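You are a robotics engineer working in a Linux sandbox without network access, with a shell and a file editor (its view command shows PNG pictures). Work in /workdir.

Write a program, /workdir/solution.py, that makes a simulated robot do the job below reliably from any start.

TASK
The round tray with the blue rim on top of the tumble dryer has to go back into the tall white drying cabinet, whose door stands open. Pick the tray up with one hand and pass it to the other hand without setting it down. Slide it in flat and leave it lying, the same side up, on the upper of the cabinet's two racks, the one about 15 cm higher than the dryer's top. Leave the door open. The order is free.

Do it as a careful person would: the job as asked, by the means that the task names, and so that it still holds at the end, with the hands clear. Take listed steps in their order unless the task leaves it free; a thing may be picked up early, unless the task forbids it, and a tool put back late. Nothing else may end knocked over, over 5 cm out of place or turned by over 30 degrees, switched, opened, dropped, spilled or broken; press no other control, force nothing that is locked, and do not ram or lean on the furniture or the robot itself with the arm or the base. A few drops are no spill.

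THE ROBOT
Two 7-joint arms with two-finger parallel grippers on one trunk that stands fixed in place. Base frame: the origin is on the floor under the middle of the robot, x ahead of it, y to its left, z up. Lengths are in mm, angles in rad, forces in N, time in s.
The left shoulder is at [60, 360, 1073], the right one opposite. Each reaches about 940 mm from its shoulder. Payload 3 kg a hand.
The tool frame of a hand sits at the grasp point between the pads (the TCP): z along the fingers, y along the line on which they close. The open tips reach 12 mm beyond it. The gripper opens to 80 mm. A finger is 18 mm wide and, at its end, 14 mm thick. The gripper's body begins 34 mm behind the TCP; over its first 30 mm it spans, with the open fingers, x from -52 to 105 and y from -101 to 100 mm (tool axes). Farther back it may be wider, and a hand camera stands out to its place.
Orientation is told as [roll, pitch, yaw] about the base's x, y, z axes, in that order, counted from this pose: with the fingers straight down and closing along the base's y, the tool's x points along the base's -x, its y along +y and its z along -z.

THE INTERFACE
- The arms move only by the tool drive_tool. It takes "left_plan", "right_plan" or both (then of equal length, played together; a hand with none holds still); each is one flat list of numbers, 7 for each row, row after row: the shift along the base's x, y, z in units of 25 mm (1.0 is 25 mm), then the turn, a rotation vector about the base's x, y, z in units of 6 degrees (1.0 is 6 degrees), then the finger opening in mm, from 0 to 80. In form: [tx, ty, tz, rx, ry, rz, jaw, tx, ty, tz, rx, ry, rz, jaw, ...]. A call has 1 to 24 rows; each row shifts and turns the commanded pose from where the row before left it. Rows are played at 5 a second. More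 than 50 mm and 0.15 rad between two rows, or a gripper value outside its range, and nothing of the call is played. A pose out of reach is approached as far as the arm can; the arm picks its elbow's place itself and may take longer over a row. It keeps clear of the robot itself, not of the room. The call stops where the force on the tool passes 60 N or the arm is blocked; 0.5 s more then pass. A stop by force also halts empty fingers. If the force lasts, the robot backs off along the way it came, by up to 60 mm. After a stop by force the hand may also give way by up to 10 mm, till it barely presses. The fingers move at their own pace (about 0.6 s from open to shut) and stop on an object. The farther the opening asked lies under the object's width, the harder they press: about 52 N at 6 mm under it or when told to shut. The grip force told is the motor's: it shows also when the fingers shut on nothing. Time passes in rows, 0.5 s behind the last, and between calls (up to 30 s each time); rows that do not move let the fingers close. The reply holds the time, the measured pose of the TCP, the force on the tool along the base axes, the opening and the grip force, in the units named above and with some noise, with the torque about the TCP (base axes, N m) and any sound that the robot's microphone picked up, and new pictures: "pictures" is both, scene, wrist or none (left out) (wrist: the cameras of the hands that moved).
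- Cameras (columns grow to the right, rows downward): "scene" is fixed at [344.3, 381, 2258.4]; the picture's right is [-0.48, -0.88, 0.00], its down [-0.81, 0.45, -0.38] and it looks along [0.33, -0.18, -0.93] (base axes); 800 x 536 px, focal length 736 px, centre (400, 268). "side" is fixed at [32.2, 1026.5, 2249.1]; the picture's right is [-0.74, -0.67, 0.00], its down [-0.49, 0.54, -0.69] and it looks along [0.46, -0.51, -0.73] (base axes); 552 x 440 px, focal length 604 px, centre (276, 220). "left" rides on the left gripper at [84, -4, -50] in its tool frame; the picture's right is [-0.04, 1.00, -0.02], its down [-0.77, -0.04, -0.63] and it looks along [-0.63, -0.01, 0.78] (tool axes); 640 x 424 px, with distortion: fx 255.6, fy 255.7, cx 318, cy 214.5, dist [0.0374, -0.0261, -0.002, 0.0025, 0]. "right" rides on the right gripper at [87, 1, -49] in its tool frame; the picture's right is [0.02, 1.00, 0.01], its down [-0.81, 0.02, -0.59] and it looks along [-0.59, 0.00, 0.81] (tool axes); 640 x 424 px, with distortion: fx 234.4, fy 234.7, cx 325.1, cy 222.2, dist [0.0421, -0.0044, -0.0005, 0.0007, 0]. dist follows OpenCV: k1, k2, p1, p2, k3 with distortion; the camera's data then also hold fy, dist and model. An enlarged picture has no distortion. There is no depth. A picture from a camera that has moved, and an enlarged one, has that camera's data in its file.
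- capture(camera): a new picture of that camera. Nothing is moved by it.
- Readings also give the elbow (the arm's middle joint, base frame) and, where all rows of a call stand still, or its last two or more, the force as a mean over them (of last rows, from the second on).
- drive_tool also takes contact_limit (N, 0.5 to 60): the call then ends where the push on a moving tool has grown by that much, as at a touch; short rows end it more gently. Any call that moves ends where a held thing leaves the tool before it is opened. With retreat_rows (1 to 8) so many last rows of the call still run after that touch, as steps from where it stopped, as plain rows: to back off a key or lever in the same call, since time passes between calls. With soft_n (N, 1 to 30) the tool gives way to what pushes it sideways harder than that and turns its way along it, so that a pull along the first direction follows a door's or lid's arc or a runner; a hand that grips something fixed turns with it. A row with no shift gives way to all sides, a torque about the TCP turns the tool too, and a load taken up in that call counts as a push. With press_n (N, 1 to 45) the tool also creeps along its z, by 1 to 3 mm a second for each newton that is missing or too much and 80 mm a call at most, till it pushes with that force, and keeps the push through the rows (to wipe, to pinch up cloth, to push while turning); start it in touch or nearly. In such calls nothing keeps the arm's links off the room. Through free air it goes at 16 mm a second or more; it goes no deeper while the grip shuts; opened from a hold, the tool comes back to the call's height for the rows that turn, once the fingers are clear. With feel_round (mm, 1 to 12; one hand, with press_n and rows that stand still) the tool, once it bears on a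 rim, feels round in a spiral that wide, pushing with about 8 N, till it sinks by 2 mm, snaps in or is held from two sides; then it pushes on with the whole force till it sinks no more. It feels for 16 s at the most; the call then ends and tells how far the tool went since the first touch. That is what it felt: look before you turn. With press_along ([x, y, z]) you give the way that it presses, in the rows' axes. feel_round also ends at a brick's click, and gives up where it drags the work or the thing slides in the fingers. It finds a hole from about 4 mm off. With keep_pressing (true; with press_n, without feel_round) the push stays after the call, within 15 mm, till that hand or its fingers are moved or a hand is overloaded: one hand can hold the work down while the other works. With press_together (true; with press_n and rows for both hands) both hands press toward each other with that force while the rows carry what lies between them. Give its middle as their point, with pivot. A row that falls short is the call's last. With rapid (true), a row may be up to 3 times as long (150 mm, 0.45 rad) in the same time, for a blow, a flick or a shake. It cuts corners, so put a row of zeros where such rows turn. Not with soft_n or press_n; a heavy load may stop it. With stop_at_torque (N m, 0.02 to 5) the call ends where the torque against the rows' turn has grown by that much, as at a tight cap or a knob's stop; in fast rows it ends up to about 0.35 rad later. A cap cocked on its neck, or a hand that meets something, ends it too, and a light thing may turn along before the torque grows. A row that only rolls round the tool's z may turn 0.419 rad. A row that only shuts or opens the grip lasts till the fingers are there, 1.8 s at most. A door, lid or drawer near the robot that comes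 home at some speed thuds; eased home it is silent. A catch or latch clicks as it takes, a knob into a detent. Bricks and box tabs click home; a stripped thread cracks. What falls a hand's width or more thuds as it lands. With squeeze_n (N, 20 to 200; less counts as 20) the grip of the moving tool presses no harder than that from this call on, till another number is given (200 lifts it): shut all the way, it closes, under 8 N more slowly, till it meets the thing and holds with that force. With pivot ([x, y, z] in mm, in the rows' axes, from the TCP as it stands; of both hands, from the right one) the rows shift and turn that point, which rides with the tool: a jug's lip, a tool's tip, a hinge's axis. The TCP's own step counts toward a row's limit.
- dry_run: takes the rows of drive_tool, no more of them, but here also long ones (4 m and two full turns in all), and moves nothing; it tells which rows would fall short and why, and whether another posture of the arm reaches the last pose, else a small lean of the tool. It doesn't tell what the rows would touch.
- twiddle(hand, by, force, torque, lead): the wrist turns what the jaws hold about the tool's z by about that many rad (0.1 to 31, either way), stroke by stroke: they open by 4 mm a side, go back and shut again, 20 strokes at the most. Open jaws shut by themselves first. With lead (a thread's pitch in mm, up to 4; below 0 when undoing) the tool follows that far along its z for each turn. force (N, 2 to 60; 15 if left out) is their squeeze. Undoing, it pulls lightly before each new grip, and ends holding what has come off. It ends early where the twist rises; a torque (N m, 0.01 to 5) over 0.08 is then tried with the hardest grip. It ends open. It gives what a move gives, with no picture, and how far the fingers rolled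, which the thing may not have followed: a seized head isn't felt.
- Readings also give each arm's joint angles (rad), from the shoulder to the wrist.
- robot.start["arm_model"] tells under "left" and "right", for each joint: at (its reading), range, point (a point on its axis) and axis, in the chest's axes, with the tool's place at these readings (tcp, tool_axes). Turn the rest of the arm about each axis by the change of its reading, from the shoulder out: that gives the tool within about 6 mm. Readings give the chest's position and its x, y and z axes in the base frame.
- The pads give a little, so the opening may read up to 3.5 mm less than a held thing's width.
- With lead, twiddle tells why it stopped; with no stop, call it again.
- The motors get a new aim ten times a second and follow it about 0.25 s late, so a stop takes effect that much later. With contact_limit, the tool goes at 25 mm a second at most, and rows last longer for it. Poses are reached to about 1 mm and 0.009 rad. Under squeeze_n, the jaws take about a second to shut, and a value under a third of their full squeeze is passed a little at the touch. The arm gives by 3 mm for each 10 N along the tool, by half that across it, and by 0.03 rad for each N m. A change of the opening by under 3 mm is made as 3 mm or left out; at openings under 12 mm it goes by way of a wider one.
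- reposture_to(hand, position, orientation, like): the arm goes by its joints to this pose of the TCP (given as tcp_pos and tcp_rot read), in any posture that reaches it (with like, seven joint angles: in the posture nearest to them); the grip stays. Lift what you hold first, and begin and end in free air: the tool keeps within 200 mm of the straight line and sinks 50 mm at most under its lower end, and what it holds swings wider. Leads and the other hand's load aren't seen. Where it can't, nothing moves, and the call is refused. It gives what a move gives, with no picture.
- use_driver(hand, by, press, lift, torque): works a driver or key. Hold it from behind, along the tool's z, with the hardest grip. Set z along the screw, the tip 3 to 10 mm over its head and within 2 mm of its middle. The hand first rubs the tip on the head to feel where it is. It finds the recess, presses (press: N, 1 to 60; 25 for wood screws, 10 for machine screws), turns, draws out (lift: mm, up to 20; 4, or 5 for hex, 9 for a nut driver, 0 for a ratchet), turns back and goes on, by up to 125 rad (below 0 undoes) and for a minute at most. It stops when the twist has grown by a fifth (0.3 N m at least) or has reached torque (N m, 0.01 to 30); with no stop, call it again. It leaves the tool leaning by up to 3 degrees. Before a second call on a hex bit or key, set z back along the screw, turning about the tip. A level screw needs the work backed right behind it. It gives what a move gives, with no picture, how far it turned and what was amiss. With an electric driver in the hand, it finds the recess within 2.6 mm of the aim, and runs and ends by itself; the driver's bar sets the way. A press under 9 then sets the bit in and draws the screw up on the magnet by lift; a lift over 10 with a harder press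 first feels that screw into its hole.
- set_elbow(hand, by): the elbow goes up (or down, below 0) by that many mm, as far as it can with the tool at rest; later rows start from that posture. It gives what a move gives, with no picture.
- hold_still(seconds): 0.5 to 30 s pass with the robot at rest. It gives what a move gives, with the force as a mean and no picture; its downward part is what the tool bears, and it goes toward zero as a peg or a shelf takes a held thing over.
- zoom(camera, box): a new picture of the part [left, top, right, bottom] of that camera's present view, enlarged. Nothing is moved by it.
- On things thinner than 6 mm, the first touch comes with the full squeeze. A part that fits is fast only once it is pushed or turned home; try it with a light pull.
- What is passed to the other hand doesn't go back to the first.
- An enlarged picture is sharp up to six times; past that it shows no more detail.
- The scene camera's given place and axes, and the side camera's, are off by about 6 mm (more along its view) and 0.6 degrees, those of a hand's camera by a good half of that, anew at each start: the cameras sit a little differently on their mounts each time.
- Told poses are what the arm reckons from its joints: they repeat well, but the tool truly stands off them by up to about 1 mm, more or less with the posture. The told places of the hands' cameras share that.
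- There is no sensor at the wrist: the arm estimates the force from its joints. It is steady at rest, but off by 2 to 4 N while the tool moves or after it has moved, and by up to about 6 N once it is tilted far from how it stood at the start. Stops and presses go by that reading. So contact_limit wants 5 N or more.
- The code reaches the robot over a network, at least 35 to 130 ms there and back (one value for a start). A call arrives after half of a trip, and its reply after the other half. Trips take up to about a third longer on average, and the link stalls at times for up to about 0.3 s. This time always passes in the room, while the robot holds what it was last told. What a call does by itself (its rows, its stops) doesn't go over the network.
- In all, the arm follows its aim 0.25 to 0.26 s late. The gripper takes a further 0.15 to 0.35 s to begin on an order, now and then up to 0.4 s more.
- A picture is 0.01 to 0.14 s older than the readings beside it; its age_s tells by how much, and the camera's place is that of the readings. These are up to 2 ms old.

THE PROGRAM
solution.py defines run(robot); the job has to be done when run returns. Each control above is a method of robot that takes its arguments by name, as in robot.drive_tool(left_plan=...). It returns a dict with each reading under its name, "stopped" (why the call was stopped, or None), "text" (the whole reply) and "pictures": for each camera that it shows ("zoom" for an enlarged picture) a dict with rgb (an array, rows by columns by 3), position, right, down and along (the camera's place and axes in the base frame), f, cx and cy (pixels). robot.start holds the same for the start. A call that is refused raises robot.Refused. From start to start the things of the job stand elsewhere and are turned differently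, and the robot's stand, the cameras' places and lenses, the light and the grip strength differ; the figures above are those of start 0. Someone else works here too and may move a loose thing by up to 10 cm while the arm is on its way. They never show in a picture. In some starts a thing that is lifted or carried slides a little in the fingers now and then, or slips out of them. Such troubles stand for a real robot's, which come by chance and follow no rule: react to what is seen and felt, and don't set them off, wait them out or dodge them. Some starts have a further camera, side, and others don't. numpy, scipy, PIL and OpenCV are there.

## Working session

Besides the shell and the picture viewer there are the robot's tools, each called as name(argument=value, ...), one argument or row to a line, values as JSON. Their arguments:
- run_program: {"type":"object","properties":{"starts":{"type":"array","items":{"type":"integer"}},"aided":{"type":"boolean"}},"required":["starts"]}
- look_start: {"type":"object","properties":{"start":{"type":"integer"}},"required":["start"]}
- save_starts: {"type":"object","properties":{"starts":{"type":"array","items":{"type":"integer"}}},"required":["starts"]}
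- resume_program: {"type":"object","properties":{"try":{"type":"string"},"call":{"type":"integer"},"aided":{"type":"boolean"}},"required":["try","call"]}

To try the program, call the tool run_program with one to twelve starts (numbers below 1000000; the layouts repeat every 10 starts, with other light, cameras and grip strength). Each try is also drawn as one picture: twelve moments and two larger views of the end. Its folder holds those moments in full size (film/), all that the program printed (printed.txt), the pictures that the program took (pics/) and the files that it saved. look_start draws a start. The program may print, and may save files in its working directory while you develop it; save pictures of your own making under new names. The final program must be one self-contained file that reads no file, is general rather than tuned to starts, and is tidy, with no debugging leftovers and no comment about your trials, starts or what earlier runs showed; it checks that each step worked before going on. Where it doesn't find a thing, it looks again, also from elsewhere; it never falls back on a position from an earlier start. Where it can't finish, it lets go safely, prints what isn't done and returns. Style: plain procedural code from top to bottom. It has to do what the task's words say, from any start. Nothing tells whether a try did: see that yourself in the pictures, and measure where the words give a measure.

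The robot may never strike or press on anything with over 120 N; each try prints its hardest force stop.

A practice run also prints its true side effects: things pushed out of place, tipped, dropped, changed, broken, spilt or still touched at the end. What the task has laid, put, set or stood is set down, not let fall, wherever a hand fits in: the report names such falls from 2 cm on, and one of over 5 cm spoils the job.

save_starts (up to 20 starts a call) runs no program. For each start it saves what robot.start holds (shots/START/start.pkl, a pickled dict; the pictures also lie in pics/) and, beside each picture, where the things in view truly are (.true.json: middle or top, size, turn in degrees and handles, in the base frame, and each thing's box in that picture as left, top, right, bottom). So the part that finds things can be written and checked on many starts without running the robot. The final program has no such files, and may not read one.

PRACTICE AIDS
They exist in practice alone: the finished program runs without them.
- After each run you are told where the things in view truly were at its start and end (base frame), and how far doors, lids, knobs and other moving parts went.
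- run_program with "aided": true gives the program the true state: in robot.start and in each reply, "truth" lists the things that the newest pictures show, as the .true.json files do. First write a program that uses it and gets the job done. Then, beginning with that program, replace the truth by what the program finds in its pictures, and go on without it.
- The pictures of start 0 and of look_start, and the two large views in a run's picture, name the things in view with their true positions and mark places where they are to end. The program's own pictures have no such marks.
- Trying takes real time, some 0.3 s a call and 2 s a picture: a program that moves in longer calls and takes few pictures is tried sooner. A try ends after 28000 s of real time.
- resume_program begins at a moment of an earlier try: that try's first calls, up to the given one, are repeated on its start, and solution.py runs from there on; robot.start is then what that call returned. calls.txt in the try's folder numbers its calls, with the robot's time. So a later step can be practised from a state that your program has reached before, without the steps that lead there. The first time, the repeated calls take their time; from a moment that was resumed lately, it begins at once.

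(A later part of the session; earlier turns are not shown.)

run_program(
  starts=[310470,322581,334692,346703,358814,360925,372036,384147,396258,408369,417771,429886],
)

```text
start 310470: the program ran to its end; ended at 126 s after 61 calls; force stops 0; side effects: none; picture: runs/017_start310470/film.png
truly, at the start (base frame, mm): round tray middle [895.0, -233.0, 972.0], turned -33.0 degrees; drying cabinet upper rack top [879.0, 608.0, 996.0], turned -86.0 degrees; cabinet timer middle [624.0, 200.0, 1226.0], turned to 0.0 degrees (shut 0.0, open 270.0)
truly, at the end (base frame, mm): round tray middle [871.0, 607.0, 1002.0], turned 57.0 degrees; drying cabinet upper rack top [879.0, 608.0, 996.0], turned -86.0 degrees; tumble dryer program dial middle [590.0, -208.0, 772.0], turned to -0.0 degrees (shut 0.0, open 315.0); tumble dryer water tank middle [660.0, -20.0, 764.0], slid to 0.0 (shut 0.0, open 200.0); cabinet timer middle [624.0, 200.0, 1226.0], turned to 0.0 degrees (shut 0.0, open 270.0)
truly, parts that move: cabinet timer turns from 0 (shut) to 270 (open) degrees: 0 at the start, 0 to 0 on the way, 0 at the end; tumble dryer program dial turns from 0 (shut) to 315 (open) degrees: -0 at the start, -0 to -0 on the way, -0 at the end; tumble dryer start button slides from 0 (shut) to 2 (open) mm: -0 at the start, -0 to -0 on the way, -0 at the end; tumble dryer power button slides from 0 (shut) to 2 (open) mm: -0 at the start, -0 to -0 on the way, -0 at the end; tumble dryer water tank slides from 0 (shut) to 200 (open) mm: 0 at the start, 0 to 0 on the way, 0 at the end; drying cabinet door turns from 0 (shut) to 100 (open) degrees: 100 at the start, 100 to 100 on the way, 100 at the end
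Done: the tray lies flat on the upper rack.

start 322581: the program ran to its end; ended at 127 s after 61 calls; force stops 0; side effects: none; picture: runs/017_start322581/film.png
truly, at the start (base frame, mm): round tray middle [748.0, -379.0, 977.0], turned 141.0 degrees; drying cabinet upper rack top [875.0, 561.0, 1001.0], turned -89.0 degrees; cabinet timer middle [602.0, 164.0, 1231.0], turned to 0.0 degrees (shut 0.0, open 270.0); fusing tape box middle [758.0, -372.0, 911.0], turned -179.0 degrees; tumble dryer program dial middle [550.0, -242.0, 778.0], turned to -0.0 degrees (shut 0.0, open 315.0)
truly, at the end (base frame, mm): round tray middle [870.0, 550.0, 1007.0], turned -133.0 degrees; drying cabinet upper rack top [875.0, 561.0, 1001.0], turned -89.0 degrees; tumble dryer program dial middle [550.0, -242.0, 778.0], turned to -0.0 degrees (shut 0.0, open 315.0); tumble dryer water tank middle [629.0, -57.0, 770.0], slid to 0.0 (shut 0.0, open 200.0); cabinet timer middle [602.0, 164.0, 1231.0], turned to 0.0 degrees (shut 0.0, open 270.0); fusing tape box middle [758.0, -372.0, 911.0], turned -179.0 degrees
truly, parts that move: cabinet timer turns from 0 (shut) to 270 (open) degrees: 0 at the start, 0 to 0 on the way, 0 at the end; tumble dryer program dial turns from 0 (shut) to 315 (open) degrees: -0 at the start, -0 to -0 on the way, -0 at the end; tumble dryer start button slides from 0 (shut) to 2 (open) mm: -0 at the start, -0 to -0 on the way, -0 at the end; tumble dryer power button slides from 0 (shut) to 2 (open) mm: -0 at the start, -0 to -0 on the way, -0 at the end; tumble dryer water tank slides from 0 (shut) to 200 (open) mm: 0 at the start, 0 to 0 on the way, 0 at the end
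Done: the tray lies flat on the upper rack.

start 334692: the program ran to its end; ended at 125 s after 61 calls; force stops 0; side effects: none; picture: runs/017_start334692/film.png
truly, at the start (base frame, mm): round tray middle [905.0, -363.0, 977.0], turned -4.0 degrees; drying cabinet upper rack top [868.0, 455.0, 1001.0], turned -88.0 degrees; cabinet timer middle [597.0, 57.0, 1231.0], turned to 0.0 degrees (shut 0.0, open 270.0); felt dryer ball middle [1032.0, -236.0, 1303.0], turned -178.0 degrees; felt dryer ball middle [1030.0, -166.0, 1303.0], turned -178.0 degrees; felt dryer ball middle [1034.0, -306.0, 1303.0], turned -178.0 degrees; felt dryer ball middle [1028.0, -96.0, 1303.0], turned -178.0 degrees; dryer ball tray middle [1067.0, -200.0, 1289.0], turned -88.0 degrees
truly, at the end (base frame, mm): round tray middle [866.0, 448.0, 1007.0], turned 136.0 degrees; drying cabinet upper rack top [868.0, 455.0, 1001.0], turned -88.0 degrees; tumble dryer program dial middle [547.0, -349.0, 778.0], turned to -0.0 degrees (shut 0.0, open 315.0); tumble dryer water tank middle [624.0, -164.0, 770.0], slid to 0.0 (shut 0.0, open 200.0); cabinet timer middle [597.0, 57.0, 1231.0], turned to 0.0 degrees (shut 0.0, open 270.0)
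truly, parts that move: cabinet timer turns from 0 (shut) to 270 (open) degrees: 0 at the start, 0 to 0 on the way, 0 at the end; drying cabinet door turns from 0 (shut) to 100 (open) degrees: 100 at the start, 100 to 100 on the way, 100 at the end; tumble dryer start button slides from 0 (shut) to 2 (open) mm: -0 at the start, -0 to -0 on the way, -0 at the end; tumble dryer power button slides from 0 (shut) to 2 (open) mm: -0 at the start, -0 to -0 on the way, -0 at the end; tumble dryer program dial turns from 0 (shut) to 315 (open) degrees: -0 at the start, -0 to -0 on the way, -0 at the end; tumble dryer water tank slides from 0 (shut) to 200 (open) mm: 0 at the start, 0 to 0 on the way, 0 at the end
Done: the tray lies flat on the upper rack.

start 346703: the program ran to its end; ended at 124 s after 61 calls; force stops 0; side effects: none; picture: runs/017_start346703/film.png
truly, at the start (base frame, mm): round tray middle [791.0, -383.0, 973.0], turned -104.0 degrees; drying cabinet upper rack top [930.0, 502.0, 997.0], turned -90.0 degrees; cabinet timer middle [652.0, 110.0, 1227.0], turned to 0.0 degrees (shut 0.0, open 270.0); fusing tape box middle [799.0, -376.0, 907.0], turned -180.0 degrees; tumble dryer program dial middle [594.0, -295.0, 774.0], turned to -0.0 degrees (shut 0.0, open 315.0)
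truly, at the end (base frame, mm): round tray middle [924.0, 497.0, 1003.0], turned -18.0 degrees; drying cabinet upper rack top [930.0, 502.0, 997.0], turned -90.0 degrees; tumble dryer program dial middle [594.0, -295.0, 774.0], turned to -0.0 degrees (shut 0.0, open 315.0); tumble dryer water tank middle [675.0, -111.0, 766.0], slid to 0.0 (shut 0.0, open 200.0); cabinet timer middle [652.0, 110.0, 1227.0], turned to 0.0 degrees (shut 0.0, open 270.0); fusing tape box middle [799.0, -376.0, 907.0], turned -180.0 degrees
truly, parts that move: cabinet timer turns from 0 (shut) to 270 (open) degrees: 0 at the start, 0 to 0 on the way, 0 at the end; tumble dryer program dial turns from 0 (shut) to 315 (open) degrees: -0 at the start, -0 to -0 on the way, -0 at the end; tumble dryer start button slides from 0 (shut) to 2 (open) mm: -0 at the start, -0 to -0 on the way, -0 at the end; tumble dryer power button slides from 0 (shut) to 2 (open) mm: -0 at the start, -0 to -0 on the way, -0 at the end; tumble dryer water tank slides from 0 (shut) to 200 (open) mm: 0 at the start, 0 to 0 on the way, 0 at the end; drying cabinet door turns from 0 (shut) to 100 (open) degrees: 100 at the start, 100 to 100 on the way, 100 at the end
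Done: the tray lies flat on the upper rack.

start 358814: the program ran to its end; ended at 129 s after 61 calls; force stops 0; side effects: none; picture: runs/017_start358814/film.png
truly, at the start (base frame, mm): round tray middle [847.0, -401.0, 974.0], turned 38.0 degrees; drying cabinet upper rack top [944.0, 438.0, 998.0], turned -92.0 degrees; cabinet timer middle [652.0, 56.0, 1228.0], turned to 0.0 degrees (shut 0.0, open 270.0)
truly, at the end (base frame, mm): round tray middle [940.0, 424.0, 1004.0], turned 127.0 degrees; drying cabinet upper rack top [944.0, 438.0, 998.0], turned -92.0 degrees; tumble dryer program dial middle [580.0, -347.0, 775.0], turned to -0.0 degrees (shut 0.0, open 315.0); tumble dryer water tank middle [668.0, -166.0, 767.0], slid to 0.0 (shut 0.0, open 200.0); cabinet timer middle [652.0, 56.0, 1228.0], turned to 0.0 degrees (shut 0.0, open 270.0)
truly, parts that move: cabinet timer turns from 0 (shut) to 270 (open) degrees: 0 at the start, 0 to 0 on the way, 0 at the end; drying cabinet door turns from 0 (shut) to 100 (open) degrees: 100 at the start, 100 to 100 on the way, 100 at the end; tumble dryer start button slides from 0 (shut) to 2 (open) mm: -0 at the start, -0 to -0 on the way, -0 at the end; tumble dryer power button slides from 0 (shut) to 2 (open) mm: -0 at the start, -0 to -0 on the way, -0 at the end; tumble dryer program dial turns from 0 (shut) to 315 (open) degrees: -0 at the start, -0 to -0 on the way, -0 at the end; tumble dryer water tank slides from 0 (shut) to 200 (open) mm: 0 at the start, 0 to 0 on the way, 0 at the end
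Done: the tray lies flat on the upper rack.

start 360925: the program ran to its end; ended at 126 s after 61 calls; force stops 0; side effects: none; picture: runs/017_start360925/film.png
truly, at the start (base frame, mm): round tray middle [763.0, -279.0, 980.0], turned 161.0 degrees; drying cabinet upper rack top [877.0, 595.0, 1004.0], turned -88.0 degrees; cabinet timer middle [612.0, 193.0, 1234.0], turned to 0.0 degrees (shut 0.0, open 270.0)
truly, at the end (base frame, mm): round tray middle [872.0, 584.0, 1010.0], turned -120.0 degrees; drying cabinet upper rack top [877.0, 595.0, 1004.0], turned -88.0 degrees; tumble dryer program dial middle [569.0, -214.0, 781.0], turned to -0.0 degrees (shut 0.0, open 315.0); fusing tape box middle [776.0, -285.0, 914.0], turned -178.0 degrees; cabinet timer middle [612.0, 193.0, 1234.0], turned to 0.0 degrees (shut 0.0, open 270.0); tumble dryer water tank middle [643.0, -28.0, 773.0], slid to 0.0 (shut 0.0, open 200.0)
truly, parts that move: cabinet timer turns from 0 (shut) to 270 (open) degrees: 0 at the start, 0 to 0 on the way, 0 at the end; tumble dryer start button slides from 0 (shut) to 2 (open) mm: -0 at the start, -0 to -0 on the way, -0 at the end; tumble dryer power button slides from 0 (shut) to 2 (open) mm: -0 at the start, -0 to -0 on the way, -0 at the end; tumble dryer program dial turns from 0 (shut) to 315 (open) degrees: -0 at the start, -0 to -0 on the way, -0 at the end; tumble dryer water tank slides from 0 (shut) to 200 (open) mm: 0 at the start, 0 to 0 on the way, 0 at the end; drying cabinet door turns from 0 (shut) to 100 (open) degrees: 100 at the start, 100 to 100 on the way, 100 at the end
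Done: the tray lies flat on the upper rack.

start 372036: the program ran to its end; ended at 123 s after 61 calls; force stops 0; side effects: none; picture: runs/017_start372036/film.png
truly, at the start (base frame, mm): round tray middle [729.0, -234.0, 971.0], turned 152.0 degrees; drying cabinet upper rack top [911.0, 555.0, 995.0], turned -91.0 degrees; cabinet timer middle [620.0, 172.0, 1225.0], turned to 0.0 degrees (shut 0.0, open 270.0); fusing tape box middle [754.0, -232.0, 905.0], turned 179.0 degrees; tumble dryer program dial middle [549.0, -232.0, 772.0], turned to -0.0 degrees (shut 0.0, open 315.0)
truly, at the end (base frame, mm): round tray middle [903.0, 542.0, 1001.0], turned -126.0 degrees; drying cabinet upper rack top [911.0, 555.0, 995.0], turned -91.0 degrees; tumble dryer program dial middle [549.0, -232.0, 772.0], turned to -0.0 degrees (shut 0.0, open 315.0); fusing tape box middle [754.0, -232.0, 905.0], turned 179.0 degrees; tumble dryer water tank middle [636.0, -51.0, 764.0], slid to 0.0 (shut 0.0, open 200.0); cabinet timer middle [620.0, 172.0, 1225.0], turned to 0.0 degrees (shut 0.0, open 270.0)
truly, parts that move: cabinet timer turns from 0 (shut) to 270 (open) degrees: 0 at the start, 0 to 0 on the way, 0 at the end; tumble dryer program dial turns from 0 (shut) to 315 (open) degrees: -0 at the start, -0 to -0 on the way, -0 at the end; tumble dryer start button slides from 0 (shut) to 2 (open) mm: -0 at the start, -0 to -0 on the way, -0 at the end; tumble dryer power button slides from 0 (shut) to 2 (open) mm: -0 at the start, -0 to -0 on the way, -0 at the end; tumble dryer water tank slides from 0 (shut) to 200 (open) mm: 0 at the start, 0 to 0 on the way, 0 at the end; drying cabinet door turns from 0 (shut) to 100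 (open) degrees: 100 at the start, 100 to 100 on the way, 100 at the end
Done: the tray lies flat on the upper rack.

start 384147: the program ran to its end; ended at 120 s after 61 calls; force stops 0; side effects: none; picture: runs/017_start384147/film.png
truly, at the start (base frame, mm): round tray middle [745.0, -296.0, 970.0], turned 45.0 degrees; drying cabinet upper rack top [849.0, 399.0, 994.0], turned -86.0 degrees; cabinet timer middle [596.0, -10.0, 1224.0], turned to 0.0 degrees (shut 0.0, open 270.0)
truly, at the end (base frame, mm): round tray middle [852.0, 387.0, 1000.0], turned 115.0 degrees; drying cabinet upper rack top [849.0, 399.0, 994.0], turned -86.0 degrees; cabinet timer middle [596.0, -10.0, 1224.0], turned to 0.0 degrees (shut 0.0, open 270.0); tumble dryer water tank middle [633.0, -230.0, 762.0], slid to 0.0 (shut 0.0, open 200.0); fusing tape box middle [761.0, -308.0, 904.0], turned -176.0 degrees
truly, parts that move: cabinet timer turns from 0 (shut) to 270 (open) degrees: 0 at the start, 0 to 0 on the way, 0 at the end; drying cabinet door turns from 0 (shut) to 100 (open) degrees: 100 at the start, 100 to 100 on the way, 100 at the end; tumble dryer program dial turns from 0 (shut) to 315 (open) degrees: -0 at the start, -0 to -0 on the way, -0 at the end; tumble dryer power button slides from 0 (shut) to 2 (open) mm: -0 at the start, -0 to -0 on the way, -0 at the end; tumble dryer start button slides from 0 (shut) to 2 (open) mm: -0 at the start, -0 to -0 on the way, -0 at the end; tumble dryer water tank slides from 0 (shut) to 200 (open) mm: 0 at the start, 0 to 0 on the way, 0 at the end
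Done: the tray lies flat on the upper rack.

start 396258: the program ran to its end; ended at 126 s after 61 calls; force stops 0; side effects: none; picture: runs/017_start396258/film.png
truly, at the start (base frame, mm): round tray middle [858.0, -185.0, 985.0], turned -44.0 degrees; drying cabinet upper rack top [835.0, 639.0, 1009.0], turned -84.0 degrees; cabinet timer middle [597.0, 221.0, 1239.0], turned to 0.0 degrees (shut 0.0, open 270.0)
truly, at the end (base frame, mm): round tray middle [824.0, 629.0, 1015.0], turned 42.0 degrees; drying cabinet upper rack top [835.0, 639.0, 1009.0], turned -84.0 degrees; tumble dryer program dial middle [581.0, -188.0, 786.0], turned to -0.0 degrees (shut 0.0, open 315.0); cabinet timer middle [597.0, 221.0, 1239.0], turned to 0.0 degrees (shut 0.0, open 270.0); tumble dryer water tank middle [643.0, 3.0, 778.0], slid to 0.0 (shut 0.0, open 200.0)
truly, parts that move: cabinet timer turns from 0 (shut) to 270 (open) degrees: 0 at the start, 0 to 0 on the way, 0 at the end; tumble dryer start button slides from 0 (shut) to 2 (open) mm: -0 at the start, -0 to -0 on the way, -0 at the end; tumble dryer power button slides from 0 (shut) to 2 (open) mm: -0 at the start, -0 to -0 on the way, -0 at the end; tumble dryer program dial turns from 0 (shut) to 315 (open) degrees: -0 at the start, -0 to -0 on the way, -0 at the end; tumble dryer water tank slides from 0 (shut) to 200 (open) mm: 0 at the start, 0 to 0 on the way, 0 at the end; drying cabinet door turns from 0 (shut) to 100 (open) degrees: 100 at the start, 100 to 100 on the way, 100 at the end
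Done: the tray lies flat on the upper rack.

start 408369: the program ran to its end; ended at 123 s after 61 calls; force stops 0; side effects: none; picture: runs/017_start408369/film.png
truly, at the start (base frame, mm): round tray middle [683.0, -340.0, 973.0], turned 66.0 degrees; drying cabinet upper rack top [924.0, 487.0, 997.0], turned -89.0 degrees; cabinet timer middle [651.0, 91.0, 1227.0], turned to 0.0 degrees (shut 0.0, open 270.0); fusing tape box middle [698.0, -348.0, 907.0], turned -179.0 degrees
truly, at the end (base frame, mm): round tray middle [923.0, 481.0, 1003.0], turned 147.0 degrees; drying cabinet upper rack top [924.0, 487.0, 997.0], turned -89.0 degrees; fusing tape box middle [698.0, -348.0, 907.0], turned -179.0 degrees; tumble dryer program dial middle [599.0, -315.0, 773.0], turned to -0.0 degrees (shut 0.0, open 315.0); tumble dryer water tank middle [677.0, -130.0, 765.0], slid to 0.0 (shut 0.0, open 200.0); cabinet timer middle [651.0, 91.0, 1227.0], turned to 0.0 degrees (shut 0.0, open 270.0)
truly, parts that move: cabinet timer turns from 0 (shut) to 270 (open) degrees: 0 at the start, 0 to 0 on the way, 0 at the end; drying cabinet door turns from 0 (shut) to 100 (open) degrees: 100 at the start, 100 to 100 on the way, 100 at the end; tumble dryer program dial turns from 0 (shut) to 315 (open) degrees: -0 at the start, -0 to -0 on the way, -0 at the end; tumble dryer start button slides from 0 (shut) to 2 (open) mm: -0 at the start, -0 to -0 on the way, -0 at the end; tumble dryer power button slides from 0 (shut) to 2 (open) mm: -0 at the start, -0 to -0 on the way, -0 at the end; tumble dryer water tank slides from 0 (shut) to 200 (open) mm: 0 at the start, 0 to 0 on the way, 0 at the end
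Done: the tray lies flat on the upper rack.

start 417771: the program ran to its end; ended at 128 s after 61 calls; force stops 0; side effects: none; picture: runs/017_start417771/film.png
truly, at the start (base frame, mm): round tray middle [748.0, -379.0, 977.0], turned 141.0 degrees; drying cabinet upper rack top [875.0, 561.0, 1001.0], turned -89.0 degrees; cabinet timer middle [602.0, 164.0, 1231.0], turned to 0.0 degrees (shut 0.0, open 270.0); fusing tape box middle [758.0, -372.0, 911.0], turned -179.0 degrees; tumble dryer program dial middle [550.0, -242.0, 778.0], turned to -0.0 degrees (shut 0.0, open 315.0); tumble dryer water tank middle [629.0, -57.0, 770.0], slid to 0.0 (shut 0.0, open 200.0); dryer ball tray middle [1072.0, -95.0, 1289.0], turned -89.0 degrees
truly, at the end (base frame, mm): round tray middle [872.0, 549.0, 1007.0], turned -134.0 degrees; drying cabinet upper rack top [875.0, 561.0, 1001.0], turned -89.0 degrees; tumble dryer program dial middle [550.0, -242.0, 778.0], turned to -0.0 degrees (shut 0.0, open 315.0); tumble dryer water tank middle [629.0, -57.0, 770.0], slid to 0.0 (shut 0.0, open 200.0); cabinet timer middle [602.0, 164.0, 1231.0], turned to 0.0 degrees (shut 0.0, open 270.0); fusing tape box middle [758.0, -372.0, 911.0], turned -179.0 degrees
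truly, parts that move: cabinet timer turns from 0 (shut) to 270 (open) degrees: 0 at the start, 0 to 0 on the way, 0 at the end; tumble dryer program dial turns from 0 (shut) to 315 (open) degrees: -0 at the start, -0 to -0 on the way, -0 at the end; tumble dryer water tank slides from 0 (shut) to 200 (open) mm: 0 at the start, 0 to 0 on the way, 0 at the end; tumble dryer start button slides from 0 (shut) to 2 (open) mm: -0 at the start, -0 to -0 on the way, -0 at the end; tumble dryer power button slides from 0 (shut) to 2 (open) mm: -0 at the start, -0 to -0 on the way, -0 at the end
Done: the tray lies flat on the upper rack.

start 429886: the program ran to its end; ended at 126 s after 61 calls; force stops 0; side effects: none; picture: runs/017_start429886/film.png
truly, at the start (base frame, mm): round tray middle [729.0, -235.0, 971.0], turned 152.0 degrees; drying cabinet upper rack top [911.0, 554.0, 995.0], turned -91.0 degrees; cabinet timer middle [620.0, 171.0, 1225.0], turned to 0.0 degrees (shut 0.0, open 270.0); fusing tape box middle [754.0, -232.0, 905.0], turned 179.0 degrees
truly, at the end (base frame, mm): round tray middle [910.0, 552.0, 1001.0], turned -125.0 degrees; drying cabinet upper rack top [911.0, 554.0, 995.0], turned -91.0 degrees; tumble dryer program dial middle [549.0, -232.0, 772.0], turned to -0.0 degrees (shut 0.0, open 315.0); fusing tape box middle [754.0, -232.0, 905.0], turned 179.0 degrees; tumble dryer water tank middle [636.0, -51.0, 764.0], slid to 0.0 (shut 0.0, open 200.0); cabinet timer middle [620.0, 171.0, 1225.0], turned to 0.0 degrees (shut 0.0, open 270.0)
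truly, parts that move: cabinet timer turns from 0 (shut) to 270 (open) degrees: 0 at the start, 0 to 0 on the way, 0 at the end; tumble dryer start button slides from 0 (shut) to 2 (open) mm: -0 at the start, -0 to -0 on the way, -0 at the end; tumble dryer program dial turns from 0 (shut) to 315 (open) degrees: -0 at the start, -0 to -0 on the way, -0 at the end; tumble dryer power button slides from 0 (shut) to 2 (open) mm: -0 at the start, -0 to -0 on the way, -0 at the end; tumble dryer water tank slides from 0 (shut) to 200 (open) mm: 0 at the start, 0 to 0 on the way, 0 at the end; drying cabinet door turns from 0 (shut) to 100 (open) degrees: 100 at the start, 100 to 100 on the way, 100 at the end
Done: the tray lies flat on the upper rack.
```

View /workdir/runs/017_start396258/film.png

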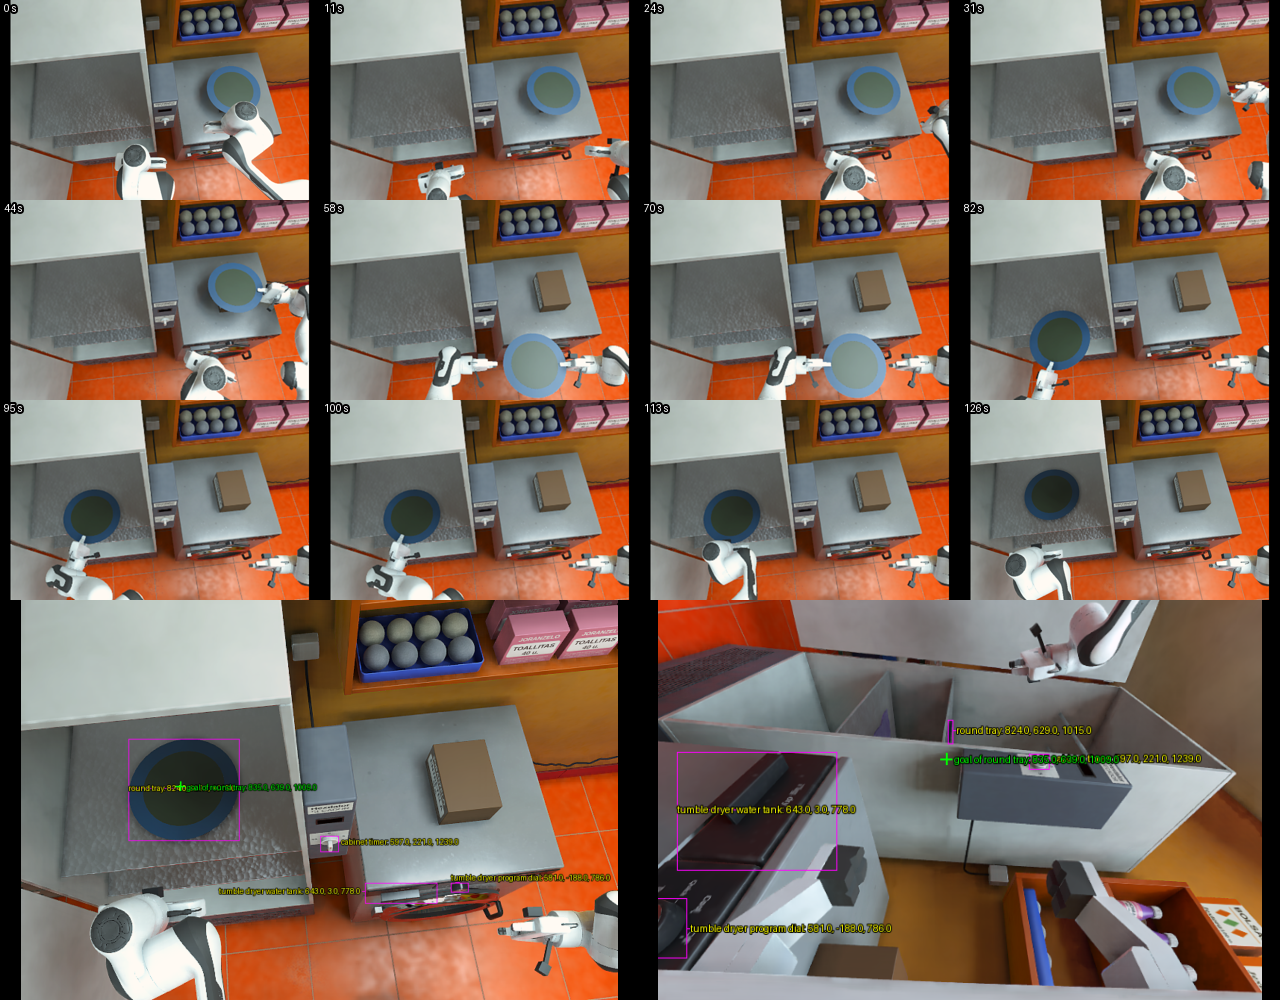

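run_program(
  starts=[40,41,42,43,44,45,46,47,48,49,563214,871203],
)

```text
start 40: the program ran to its end; ended at 128 s after 61 calls; force stops 0; side effects: none; picture: runs/018_start40/film.png
truly, at the start (base frame, mm): round tray middle [895.0, -233.0, 972.0], turned -33.0 degrees; drying cabinet upper rack top [879.0, 607.0, 996.0], turned -86.0 degrees; cabinet timer middle [624.0, 200.0, 1226.0], turned to 0.0 degrees (shut 0.0, open 270.0); tumble dryer program dial middle [590.0, -209.0, 772.0], turned to -0.0 degrees (shut 0.0, open 315.0)
truly, at the end (base frame, mm): round tray middle [867.0, 601.0, 1002.0], turned 57.0 degrees; drying cabinet upper rack top [879.0, 607.0, 996.0], turned -86.0 degrees; tumble dryer program dial middle [590.0, -209.0, 772.0], turned to -0.0 degrees (shut 0.0, open 315.0); cabinet timer middle [624.0, 200.0, 1226.0], turned to 0.0 degrees (shut 0.0, open 270.0); tumble dryer water tank middle [660.0, -20.0, 764.0], slid to 0.0 (shut 0.0, open 200.0)
truly, parts that move: cabinet timer turns from 0 (shut) to 270 (open) degrees: 0 at the start, 0 to 0 on the way, 0 at the end; tumble dryer program dial turns from 0 (shut) to 315 (open) degrees: -0 at the start, -0 to -0 on the way, -0 at the end; tumble dryer start button slides from 0 (shut) to 2 (open) mm: -0 at the start, -0 to -0 on the way, -0 at the end; tumble dryer power button slides from 0 (shut) to 2 (open) mm: -0 at the start, -0 to -0 on the way, -0 at the end; tumble dryer water tank slides from 0 (shut) to 200 (open) mm: 0 at the start, 0 to 0 on the way, 0 at the end; drying cabinet door turns from 0 (shut) to 100 (open) degrees: 100 at the start, 100 to 100 on the way, 100 at the end
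Done: the tray lies flat on the upper rack.

start 41: the program ran to its end; ended at 127 s after 61 calls; force stops 0; side effects: none; picture: runs/018_start41/film.png
truly, at the start (base frame, mm): round tray middle [748.0, -379.0, 977.0], turned 141.0 degrees; drying cabinet upper rack top [875.0, 561.0, 1001.0], turned -89.0 degrees; cabinet timer middle [602.0, 165.0, 1231.0], turned to 0.0 degrees (shut 0.0, open 270.0)
truly, at the end (base frame, mm): round tray middle [873.0, 547.0, 1007.0], turned -134.0 degrees; drying cabinet upper rack top [875.0, 561.0, 1001.0], turned -89.0 degrees; tumble dryer program dial middle [551.0, -242.0, 778.0], turned to -0.0 degrees (shut 0.0, open 315.0); tumble dryer water tank middle [629.0, -56.0, 770.0], slid to 0.0 (shut 0.0, open 200.0); cabinet timer middle [602.0, 165.0, 1231.0], turned to 0.0 degrees (shut 0.0, open 270.0); fusing tape box middle [758.0, -372.0, 911.0], turned -179.0 degrees
truly, parts that move: cabinet timer turns from 0 (shut) to 270 (open) degrees: 0 at the start, 0 to 0 on the way, 0 at the end; tumble dryer start button slides from 0 (shut) to 2 (open) mm: -0 at the start, -0 to -0 on the way, -0 at the end; tumble dryer power button slides from 0 (shut) to 2 (open) mm: -0 at the start, -0 to -0 on the way, -0 at the end; tumble dryer program dial turns from 0 (shut) to 315 (open) degrees: -0 at the start, -0 to -0 on the way, -0 at the end; tumble dryer water tank slides from 0 (shut) to 200 (open) mm: 0 at the start, 0 to 0 on the way, 0 at the end; drying cabinet door turns from 0 (shut) to 100 (open) degrees: 100 at the start, 100 to 100 on the way, 100 at the end
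Done: the tray lies flat on the upper rack.

start 42: the program ran to its end; ended at 124 s after 61 calls; force stops 0; side effects: none; picture: runs/018_start42/film.png
truly, at the start (base frame, mm): round tray middle [905.0, -363.0, 977.0], turned -4.0 degrees; drying cabinet upper rack top [868.0, 455.0, 1001.0], turned -88.0 degrees; cabinet timer middle [597.0, 57.0, 1231.0], turned to 0.0 degrees (shut 0.0, open 270.0)
truly, at the end (base frame, mm): round tray middle [861.0, 451.0, 1007.0], turned 136.0 degrees; drying cabinet upper rack top [868.0, 455.0, 1001.0], turned -88.0 degrees; tumble dryer program dial middle [547.0, -349.0, 778.0], turned to -0.0 degrees (shut 0.0, open 315.0); tumble dryer water tank middle [624.0, -164.0, 770.0], slid to 0.0 (shut 0.0, open 200.0); cabinet timer middle [597.0, 57.0, 1231.0], turned to 0.0 degrees (shut 0.0, open 270.0)
truly, parts that move: cabinet timer turns from 0 (shut) to 270 (open) degrees: 0 at the start, 0 to 0 on the way, 0 at the end; drying cabinet door turns from 0 (shut) to 100 (open) degrees: 100 at the start, 100 to 100 on the way, 100 at the end; tumble dryer start button slides from 0 (shut) to 2 (open) mm: -0 at the start, -0 to -0 on the way, -0 at the end; tumble dryer power button slides from 0 (shut) to 2 (open) mm: -0 at the start, -0 to -0 on the way, -0 at the end; tumble dryer program dial turns from 0 (shut) to 315 (open) degrees: -0 at the start, -0 to -0 on the way, -0 at the end; tumble dryer water tank slides from 0 (shut) to 200 (open) mm: 0 at the start, 0 to 0 on the way, 0 at the end
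Done: the tray lies flat on the upper rack.

start 43: the program ran to its end; ended at 124 s after 61 calls; force stops 0; side effects: none; picture: runs/018_start43/film.png
truly, at the start (base frame, mm): round tray middle [791.0, -383.0, 973.0], turned -104.0 degrees; drying cabinet upper rack top [930.0, 502.0, 997.0], turned -90.0 degrees; cabinet timer middle [652.0, 110.0, 1227.0], turned to 0.0 degrees (shut 0.0, open 270.0)
truly, at the end (base frame, mm): round tray middle [924.0, 494.0, 1003.0], turned -19.0 degrees; drying cabinet upper rack top [930.0, 502.0, 997.0], turned -90.0 degrees; tumble dryer program dial middle [594.0, -295.0, 774.0], turned to -0.0 degrees (shut 0.0, open 315.0); tumble dryer water tank middle [675.0, -111.0, 766.0], slid to 0.0 (shut 0.0, open 200.0); cabinet timer middle [652.0, 110.0, 1227.0], turned to 0.0 degrees (shut 0.0, open 270.0); fusing tape box middle [799.0, -376.0, 907.0], turned -180.0 degrees
truly, parts that move: cabinet timer turns from 0 (shut) to 270 (open) degrees: 0 at the start, 0 to 0 on the way, 0 at the end; tumble dryer start button slides from 0 (shut) to 2 (open) mm: -0 at the start, -0 to -0 on the way, -0 at the end; tumble dryer power button slides from 0 (shut) to 2 (open) mm: -0 at the start, -0 to -0 on the way, -0 at the end; tumble dryer program dial turns from 0 (shut) to 315 (open) degrees: -0 at the start, -0 to -0 on the way, -0 at the end; tumble dryer water tank slides from 0 (shut) to 200 (open) mm: 0 at the start, 0 to 0 on the way, 0 at the end; drying cabinet door turns from 0 (shut) to 100 (open) degrees: 100 at the start, 100 to 100 on the way, 100 at the end
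Done: the tray lies flat on the upper rack.

start 44: the program ran to its end; ended at 127 s after 61 calls; force stops 0; side effects: none; picture: runs/018_start44/film.png
truly, at the start (base frame, mm): round tray middle [847.0, -401.0, 974.0], turned 38.0 degrees; drying cabinet upper rack top [944.0, 438.0, 998.0], turned -92.0 degrees; cabinet timer middle [652.0, 56.0, 1228.0], turned to 0.0 degrees (shut 0.0, open 270.0); tumble dryer program dial middle [580.0, -347.0, 775.0], turned to -0.0 degrees (shut 0.0, open 315.0); tumble dryer water tank middle [668.0, -166.0, 767.0], slid to 0.0 (shut 0.0, open 200.0); fusing tape box middle [866.0, -390.0, 908.0], turned 178.0 degrees
truly, at the end (base frame, mm): round tray middle [940.0, 426.0, 1004.0], turned 127.0 degrees; drying cabinet upper rack top [944.0, 438.0, 998.0], turned -92.0 degrees; tumble dryer program dial middle [580.0, -347.0, 775.0], turned to -0.0 degrees (shut 0.0, open 315.0); tumble dryer water tank middle [668.0, -166.0, 767.0], slid to 0.0 (shut 0.0, open 200.0); cabinet timer middle [652.0, 56.0, 1228.0], turned to 0.0 degrees (shut 0.0, open 270.0)
truly, parts that move: cabinet timer turns from 0 (shut) to 270 (open) degrees: 0 at the start, 0 to 0 on the way, 0 at the end; tumble dryer program dial turns from 0 (shut) to 315 (open) degrees: -0 at the start, -0 to -0 on the way, -0 at the end; tumble dryer water tank slides from 0 (shut) to 200 (open) mm: 0 at the start, 0 to 0 on the way, 0 at the end; drying cabinet door turns from 0 (shut) to 100 (open) degrees: 100 at the start, 100 to 100 on the way, 100 at the end; tumble dryer start button slides from 0 (shut) to 2 (open) mm: -0 at the start, -0 to -0 on the way, -0 at the end; tumble dryer power button slides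 from 0 (shut) to 2 (open) mm: -0 at the start, -0 to -0 on the way, -0 at the end
Done: the tray lies flat on the upper rack.

start 45: the program ran to its end; ended at 127 s after 61 calls; force stops 0; side effects: none; picture: runs/018_start45/film.png
truly, at the start (base frame, mm): round tray middle [763.0, -279.0, 980.0], turned 161.0 degrees; drying cabinet upper rack top [877.0, 595.0, 1004.0], turned -88.0 degrees; cabinet timer middle [612.0, 193.0, 1234.0], turned to 0.0 degrees (shut 0.0, open 270.0); fusing tape box middle [776.0, -285.0, 914.0], turned -178.0 degrees; felt dryer ball middle [1053.0, -165.0, 1306.0], turned -177.0 degrees; dryer sheets box middle [1053.0, -323.0, 1327.0], turned -86.0 degrees; tumble dryer program dial middle [569.0, -214.0, 781.0], turned to -0.0 degrees (shut 0.0, open 315.0)
truly, at the end (base frame, mm): round tray middle [874.0, 586.0, 1010.0], turned -122.0 degrees; drying cabinet upper rack top [877.0, 595.0, 1004.0], turned -88.0 degrees; tumble dryer program dial middle [569.0, -214.0, 781.0], turned to -0.0 degrees (shut 0.0, open 315.0); fusing tape box middle [776.0, -285.0, 914.0], turned -178.0 degrees; cabinet timer middle [612.0, 193.0, 1234.0], turned to 0.0 degrees (shut 0.0, open 270.0); tumble dryer water tank middle [643.0, -28.0, 773.0], slid to 0.0 (shut 0.0, open 200.0)
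truly, parts that move: cabinet timer turns from 0 (shut) to 270 (open) degrees: 0 at the start, 0 to 0 on the way, 0 at the end; tumble dryer program dial turns from 0 (shut) to 315 (open) degrees: -0 at the start, -0 to -0 on the way, -0 at the end; tumble dryer power button slides from 0 (shut) to 2 (open) mm: -0 at the start, -0 to -0 on the way, -0 at the end; tumble dryer start button slides from 0 (shut) to 2 (open) mm: -0 at the start, -0 to -0 on the way, -0 at the end; tumble dryer water tank slides from 0 (shut) to 200 (open) mm: 0 at the start, 0 to 0 on the way, 0 at the end
Done: the tray lies flat on the upper rack.

start 46: the program ran to its end; ended at 124 s after 61 calls; force stops 0; side effects: none; picture: runs/018_start46/film.png
truly, at the start (base frame, mm): round tray middle [729.0, -234.0, 971.0], turned 152.0 degrees; drying cabinet upper rack top [911.0, 555.0, 995.0], turned -91.0 degrees; cabinet timer middle [620.0, 172.0, 1225.0], turned to 0.0 degrees (shut 0.0, open 270.0); fusing tape box middle [754.0, -232.0, 905.0], turned 179.0 degrees
truly, at the end (base frame, mm): round tray middle [900.0, 553.0, 1001.0], turned -126.0 degrees; drying cabinet upper rack top [911.0, 555.0, 995.0], turned -91.0 degrees; tumble dryer program dial middle [549.0, -232.0, 772.0], turned to -0.0 degrees (shut 0.0, open 315.0); fusing tape box middle [754.0, -232.0, 905.0], turned 179.0 degrees; tumble dryer water tank middle [636.0, -51.0, 764.0], slid to 0.0 (shut 0.0, open 200.0); cabinet timer middle [620.0, 172.0, 1225.0], turned to 0.0 degrees (shut 0.0, open 270.0)
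truly, parts that move: cabinet timer turns from 0 (shut) to 270 (open) degrees: 0 at the start, 0 to 0 on the way, 0 at the end; tumble dryer start button slides from 0 (shut) to 2 (open) mm: -0 at the start, -0 to -0 on the way, -0 at the end; tumble dryer power button slides from 0 (shut) to 2 (open) mm: -0 at the start, -0 to -0 on the way, -0 at the end; tumble dryer program dial turns from 0 (shut) to 315 (open) degrees: -0 at the start, -0 to -0 on the way, -0 at the end; tumble dryer water tank slides from 0 (shut) to 200 (open) mm: 0 at the start, 0 to 0 on the way, 0 at the end; drying cabinet door turns from 0 (shut) to 100 (open) degrees: 100 at the start, 100 to 100 on the way, 100 at the end
Done: the tray lies flat on the upper rack.

start 47: the program ran to its end; ended at 119 s after 61 calls; force stops 0; side effects: none; picture: runs/018_start47/film.png
truly, at the start (base frame, mm): round tray middle [745.0, -296.0, 970.0], turned 45.0 degrees; drying cabinet upper rack top [849.0, 399.0, 994.0], turned -86.0 degrees; cabinet timer middle [596.0, -10.0, 1224.0], turned to 0.0 degrees (shut 0.0, open 270.0); fusing tape box middle [761.0, -308.0, 904.0], turned -176.0 degrees
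truly, at the end (base frame, mm): round tray middle [847.0, 396.0, 1000.0], turned 116.0 degrees; drying cabinet upper rack top [849.0, 399.0, 994.0], turned -86.0 degrees; cabinet timer middle [596.0, -10.0, 1224.0], turned to 0.0 degrees (shut 0.0, open 270.0); tumble dryer water tank middle [633.0, -230.0, 762.0], slid to 0.0 (shut 0.0, open 200.0); fusing tape box middle [761.0, -308.0, 904.0], turned -176.0 degrees
truly, parts that move: cabinet timer turns from 0 (shut) to 270 (open) degrees: 0 at the start, 0 to 0 on the way, 0 at the end; drying cabinet door turns from 0 (shut) to 100 (open) degrees: 100 at the start, 100 to 100 on the way, 100 at the end; tumble dryer program dial turns from 0 (shut) to 315 (open) degrees: -0 at the start, -0 to -0 on the way, -0 at the end; tumble dryer power button slides from 0 (shut) to 2 (open) mm: -0 at the start, -0 to -0 on the way, -0 at the end; tumble dryer start button slides from 0 (shut) to 2 (open) mm: -0 at the start, -0 to -0 on the way, -0 at the end; tumble dryer water tank slides from 0 (shut) to 200 (open) mm: 0 at the start, 0 to 0 on the way, 0 at the end
Done: the tray lies flat on the upper rack.

start 48: the program ran to its end; ended at 127 s after 61 calls; force stops 0; side effects: none; picture: runs/018_start48/film.png
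truly, at the start (base frame, mm): round tray middle [858.0, -185.0, 985.0], turned -44.0 degrees; drying cabinet upper rack top [835.0, 639.0, 1009.0], turned -84.0 degrees; cabinet timer middle [597.0, 221.0, 1239.0], turned to 0.0 degrees (shut 0.0, open 270.0); tumble dryer program dial middle [581.0, -188.0, 786.0], turned to -0.0 degrees (shut 0.0, open 315.0); tumble dryer water tank middle [643.0, 3.0, 778.0], slid to 0.0 (shut 0.0, open 200.0); fusing tape box middle [877.0, -191.0, 919.0], turned -174.0 degrees
truly, at the end (base frame, mm): round tray middle [829.0, 638.0, 1015.0], turned 41.0 degrees; drying cabinet upper rack top [835.0, 639.0, 1009.0], turned -84.0 degrees; tumble dryer program dial middle [581.0, -188.0, 786.0], turned to -0.0 degrees (shut 0.0, open 315.0); cabinet timer middle [597.0, 221.0, 1239.0], turned to 0.0 degrees (shut 0.0, open 270.0); tumble dryer water tank middle [643.0, 3.0, 778.0], slid to 0.0 (shut 0.0, open 200.0)
truly, parts that move: cabinet timer turns from 0 (shut) to 270 (open) degrees: 0 at the start, 0 to 0 on the way, 0 at the end; tumble dryer program dial turns from 0 (shut) to 315 (open) degrees: -0 at the start, -0 to -0 on the way, -0 at the end; tumble dryer water tank slides from 0 (shut) to 200 (open) mm: 0 at the start, 0 to 0 on the way, 0 at the end; tumble dryer start button slides from 0 (shut) to 2 (open) mm: -0 at the start, -0 to -0 on the way, -0 at the end; tumble dryer power button slides from 0 (shut) to 2 (open) mm: -0 at the start, -0 to -0 on the way, -0 at the end; drying cabinet door turns from 0 (shut) to 100 (open) degrees: 100 at the start, 100 to 100 on the way, 100 at the end
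Done: the tray lies flat on the upper rack.

start 49: the program ran to its end; ended at 123 s after 61 calls; force stops 0; side effects: none; picture: runs/018_start49/film.png
truly, at the start (base frame, mm): round tray middle [683.0, -340.0, 973.0], turned 66.0 degrees; drying cabinet upper rack top [924.0, 487.0, 997.0], turned -89.0 degrees; cabinet timer middle [651.0, 91.0, 1227.0], turned to 0.0 degrees (shut 0.0, open 270.0); fusing tape box middle [698.0, -348.0, 907.0], turned -179.0 degrees
truly, at the end (base frame, mm): round tray middle [921.0, 471.0, 1003.0], turned 150.0 degrees; drying cabinet upper rack top [924.0, 487.0, 997.0], turned -89.0 degrees; fusing tape box middle [698.0, -348.0, 907.0], turned -179.0 degrees; tumble dryer program dial middle [599.0, -315.0, 773.0], turned to -0.0 degrees (shut 0.0, open 315.0); tumble dryer water tank middle [677.0, -130.0, 765.0], slid to 0.0 (shut 0.0, open 200.0); cabinet timer middle [651.0, 91.0, 1227.0], turned to 0.0 degrees (shut 0.0, open 270.0)
truly, parts that move: cabinet timer turns from 0 (shut) to 270 (open) degrees: 0 at the start, 0 to 0 on the way, 0 at the end; drying cabinet door turns from 0 (shut) to 100 (open) degrees: 100 at the start, 100 to 100 on the way, 100 at the end; tumble dryer start button slides from 0 (shut) to 2 (open) mm: -0 at the start, -0 to -0 on the way, -0 at the end; tumble dryer power button slides from 0 (shut) to 2 (open) mm: -0 at the start, -0 to -0 on the way, -0 at the end; tumble dryer program dial turns from 0 (shut) to 315 (open) degrees: -0 at the start, -0 to -0 on the way, -0 at the end; tumble dryer water tank slides from 0 (shut) to 200 (open) mm: 0 at the start, 0 to 0 on the way, 0 at the end
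Done: the tray lies flat on the upper rack.

start 563214: the program ran to its end; ended at 124 s after 61 calls; force stops 0; side effects: none; picture: runs/018_start563214/film.png
truly, at the start (base frame, mm): round tray middle [847.0, -401.0, 974.0], turned 38.0 degrees; drying cabinet upper rack top [944.0, 438.0, 998.0], turned -92.0 degrees; cabinet timer middle [652.0, 56.0, 1228.0], turned to 0.0 degrees (shut 0.0, open 270.0)
truly, at the end (base frame, mm): round tray middle [940.0, 428.0, 1004.0], turned 127.0 degrees; drying cabinet upper rack top [944.0, 438.0, 998.0], turned -92.0 degrees; tumble dryer program dial middle [580.0, -348.0, 775.0], turned to -0.0 degrees (shut 0.0, open 315.0); tumble dryer water tank middle [668.0, -166.0, 767.0], slid to 0.0 (shut 0.0, open 200.0); cabinet timer middle [652.0, 56.0, 1228.0], turned to 0.0 degrees (shut 0.0, open 270.0)
truly, parts that move: cabinet timer turns from 0 (shut) to 270 (open) degrees: 0 at the start, 0 to 0 on the way, 0 at the end; drying cabinet door turns from 0 (shut) to 100 (open) degrees: 100 at the start, 100 to 100 on the way, 100 at the end; tumble dryer start button slides from 0 (shut) to 2 (open) mm: -0 at the start, -0 to -0 on the way, -0 at the end; tumble dryer power button slides from 0 (shut) to 2 (open) mm: -0 at the start, -0 to -0 on the way, -0 at the end; tumble dryer program dial turns from 0 (shut) to 315 (open) degrees: -0 at the start, -0 to -0 on the way, -0 at the end; tumble dryer water tank slides from 0 (shut) to 200 (open) mm: 0 at the start, 0 to 0 on the way, 0 at the end
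Done: the tray lies flat on the upper rack.

start 871203: the program ran to its end; ended at 127 s after 61 calls; force stops 0; side effects: none; picture: runs/018_start871203/film.png
truly, at the start (base frame, mm): round tray middle [791.0, -383.0, 973.0], turned -104.0 degrees; drying cabinet upper rack top [930.0, 502.0, 997.0], turned -90.0 degrees; cabinet timer middle [652.0, 110.0, 1227.0], turned to 0.0 degrees (shut 0.0, open 270.0)
truly, at the end (base frame, mm): round tray middle [930.0, 495.0, 1003.0], turned -18.0 degrees; drying cabinet upper rack top [930.0, 502.0, 997.0], turned -90.0 degrees; tumble dryer program dial middle [594.0, -295.0, 774.0], turned to -0.0 degrees (shut 0.0, open 315.0); tumble dryer water tank middle [675.0, -111.0, 766.0], slid to 0.0 (shut 0.0, open 200.0); cabinet timer middle [652.0, 110.0, 1227.0], turned to 0.0 degrees (shut 0.0, open 270.0); fusing tape box middle [799.0, -376.0, 907.0], turned -180.0 degrees
truly, parts that move: cabinet timer turns from 0 (shut) to 270 (open) degrees: 0 at the start, 0 to 0 on the way, 0 at the end; tumble dryer start button slides from 0 (shut) to 2 (open) mm: -0 at the start, -0 to -0 on the way, -0 at the end; tumble dryer power button slides from 0 (shut) to 2 (open) mm: -0 at the start, -0 to -0 on the way, -0 at the end; tumble dryer program dial turns from 0 (shut) to 315 (open) degrees: -0 at the start, -0 to -0 on the way, -0 at the end; tumble dryer water tank slides from 0 (shut) to 200 (open) mm: 0 at the start, 0 to 0 on the way, 0 at the end
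Done: the tray lies flat on the upper rack.
```

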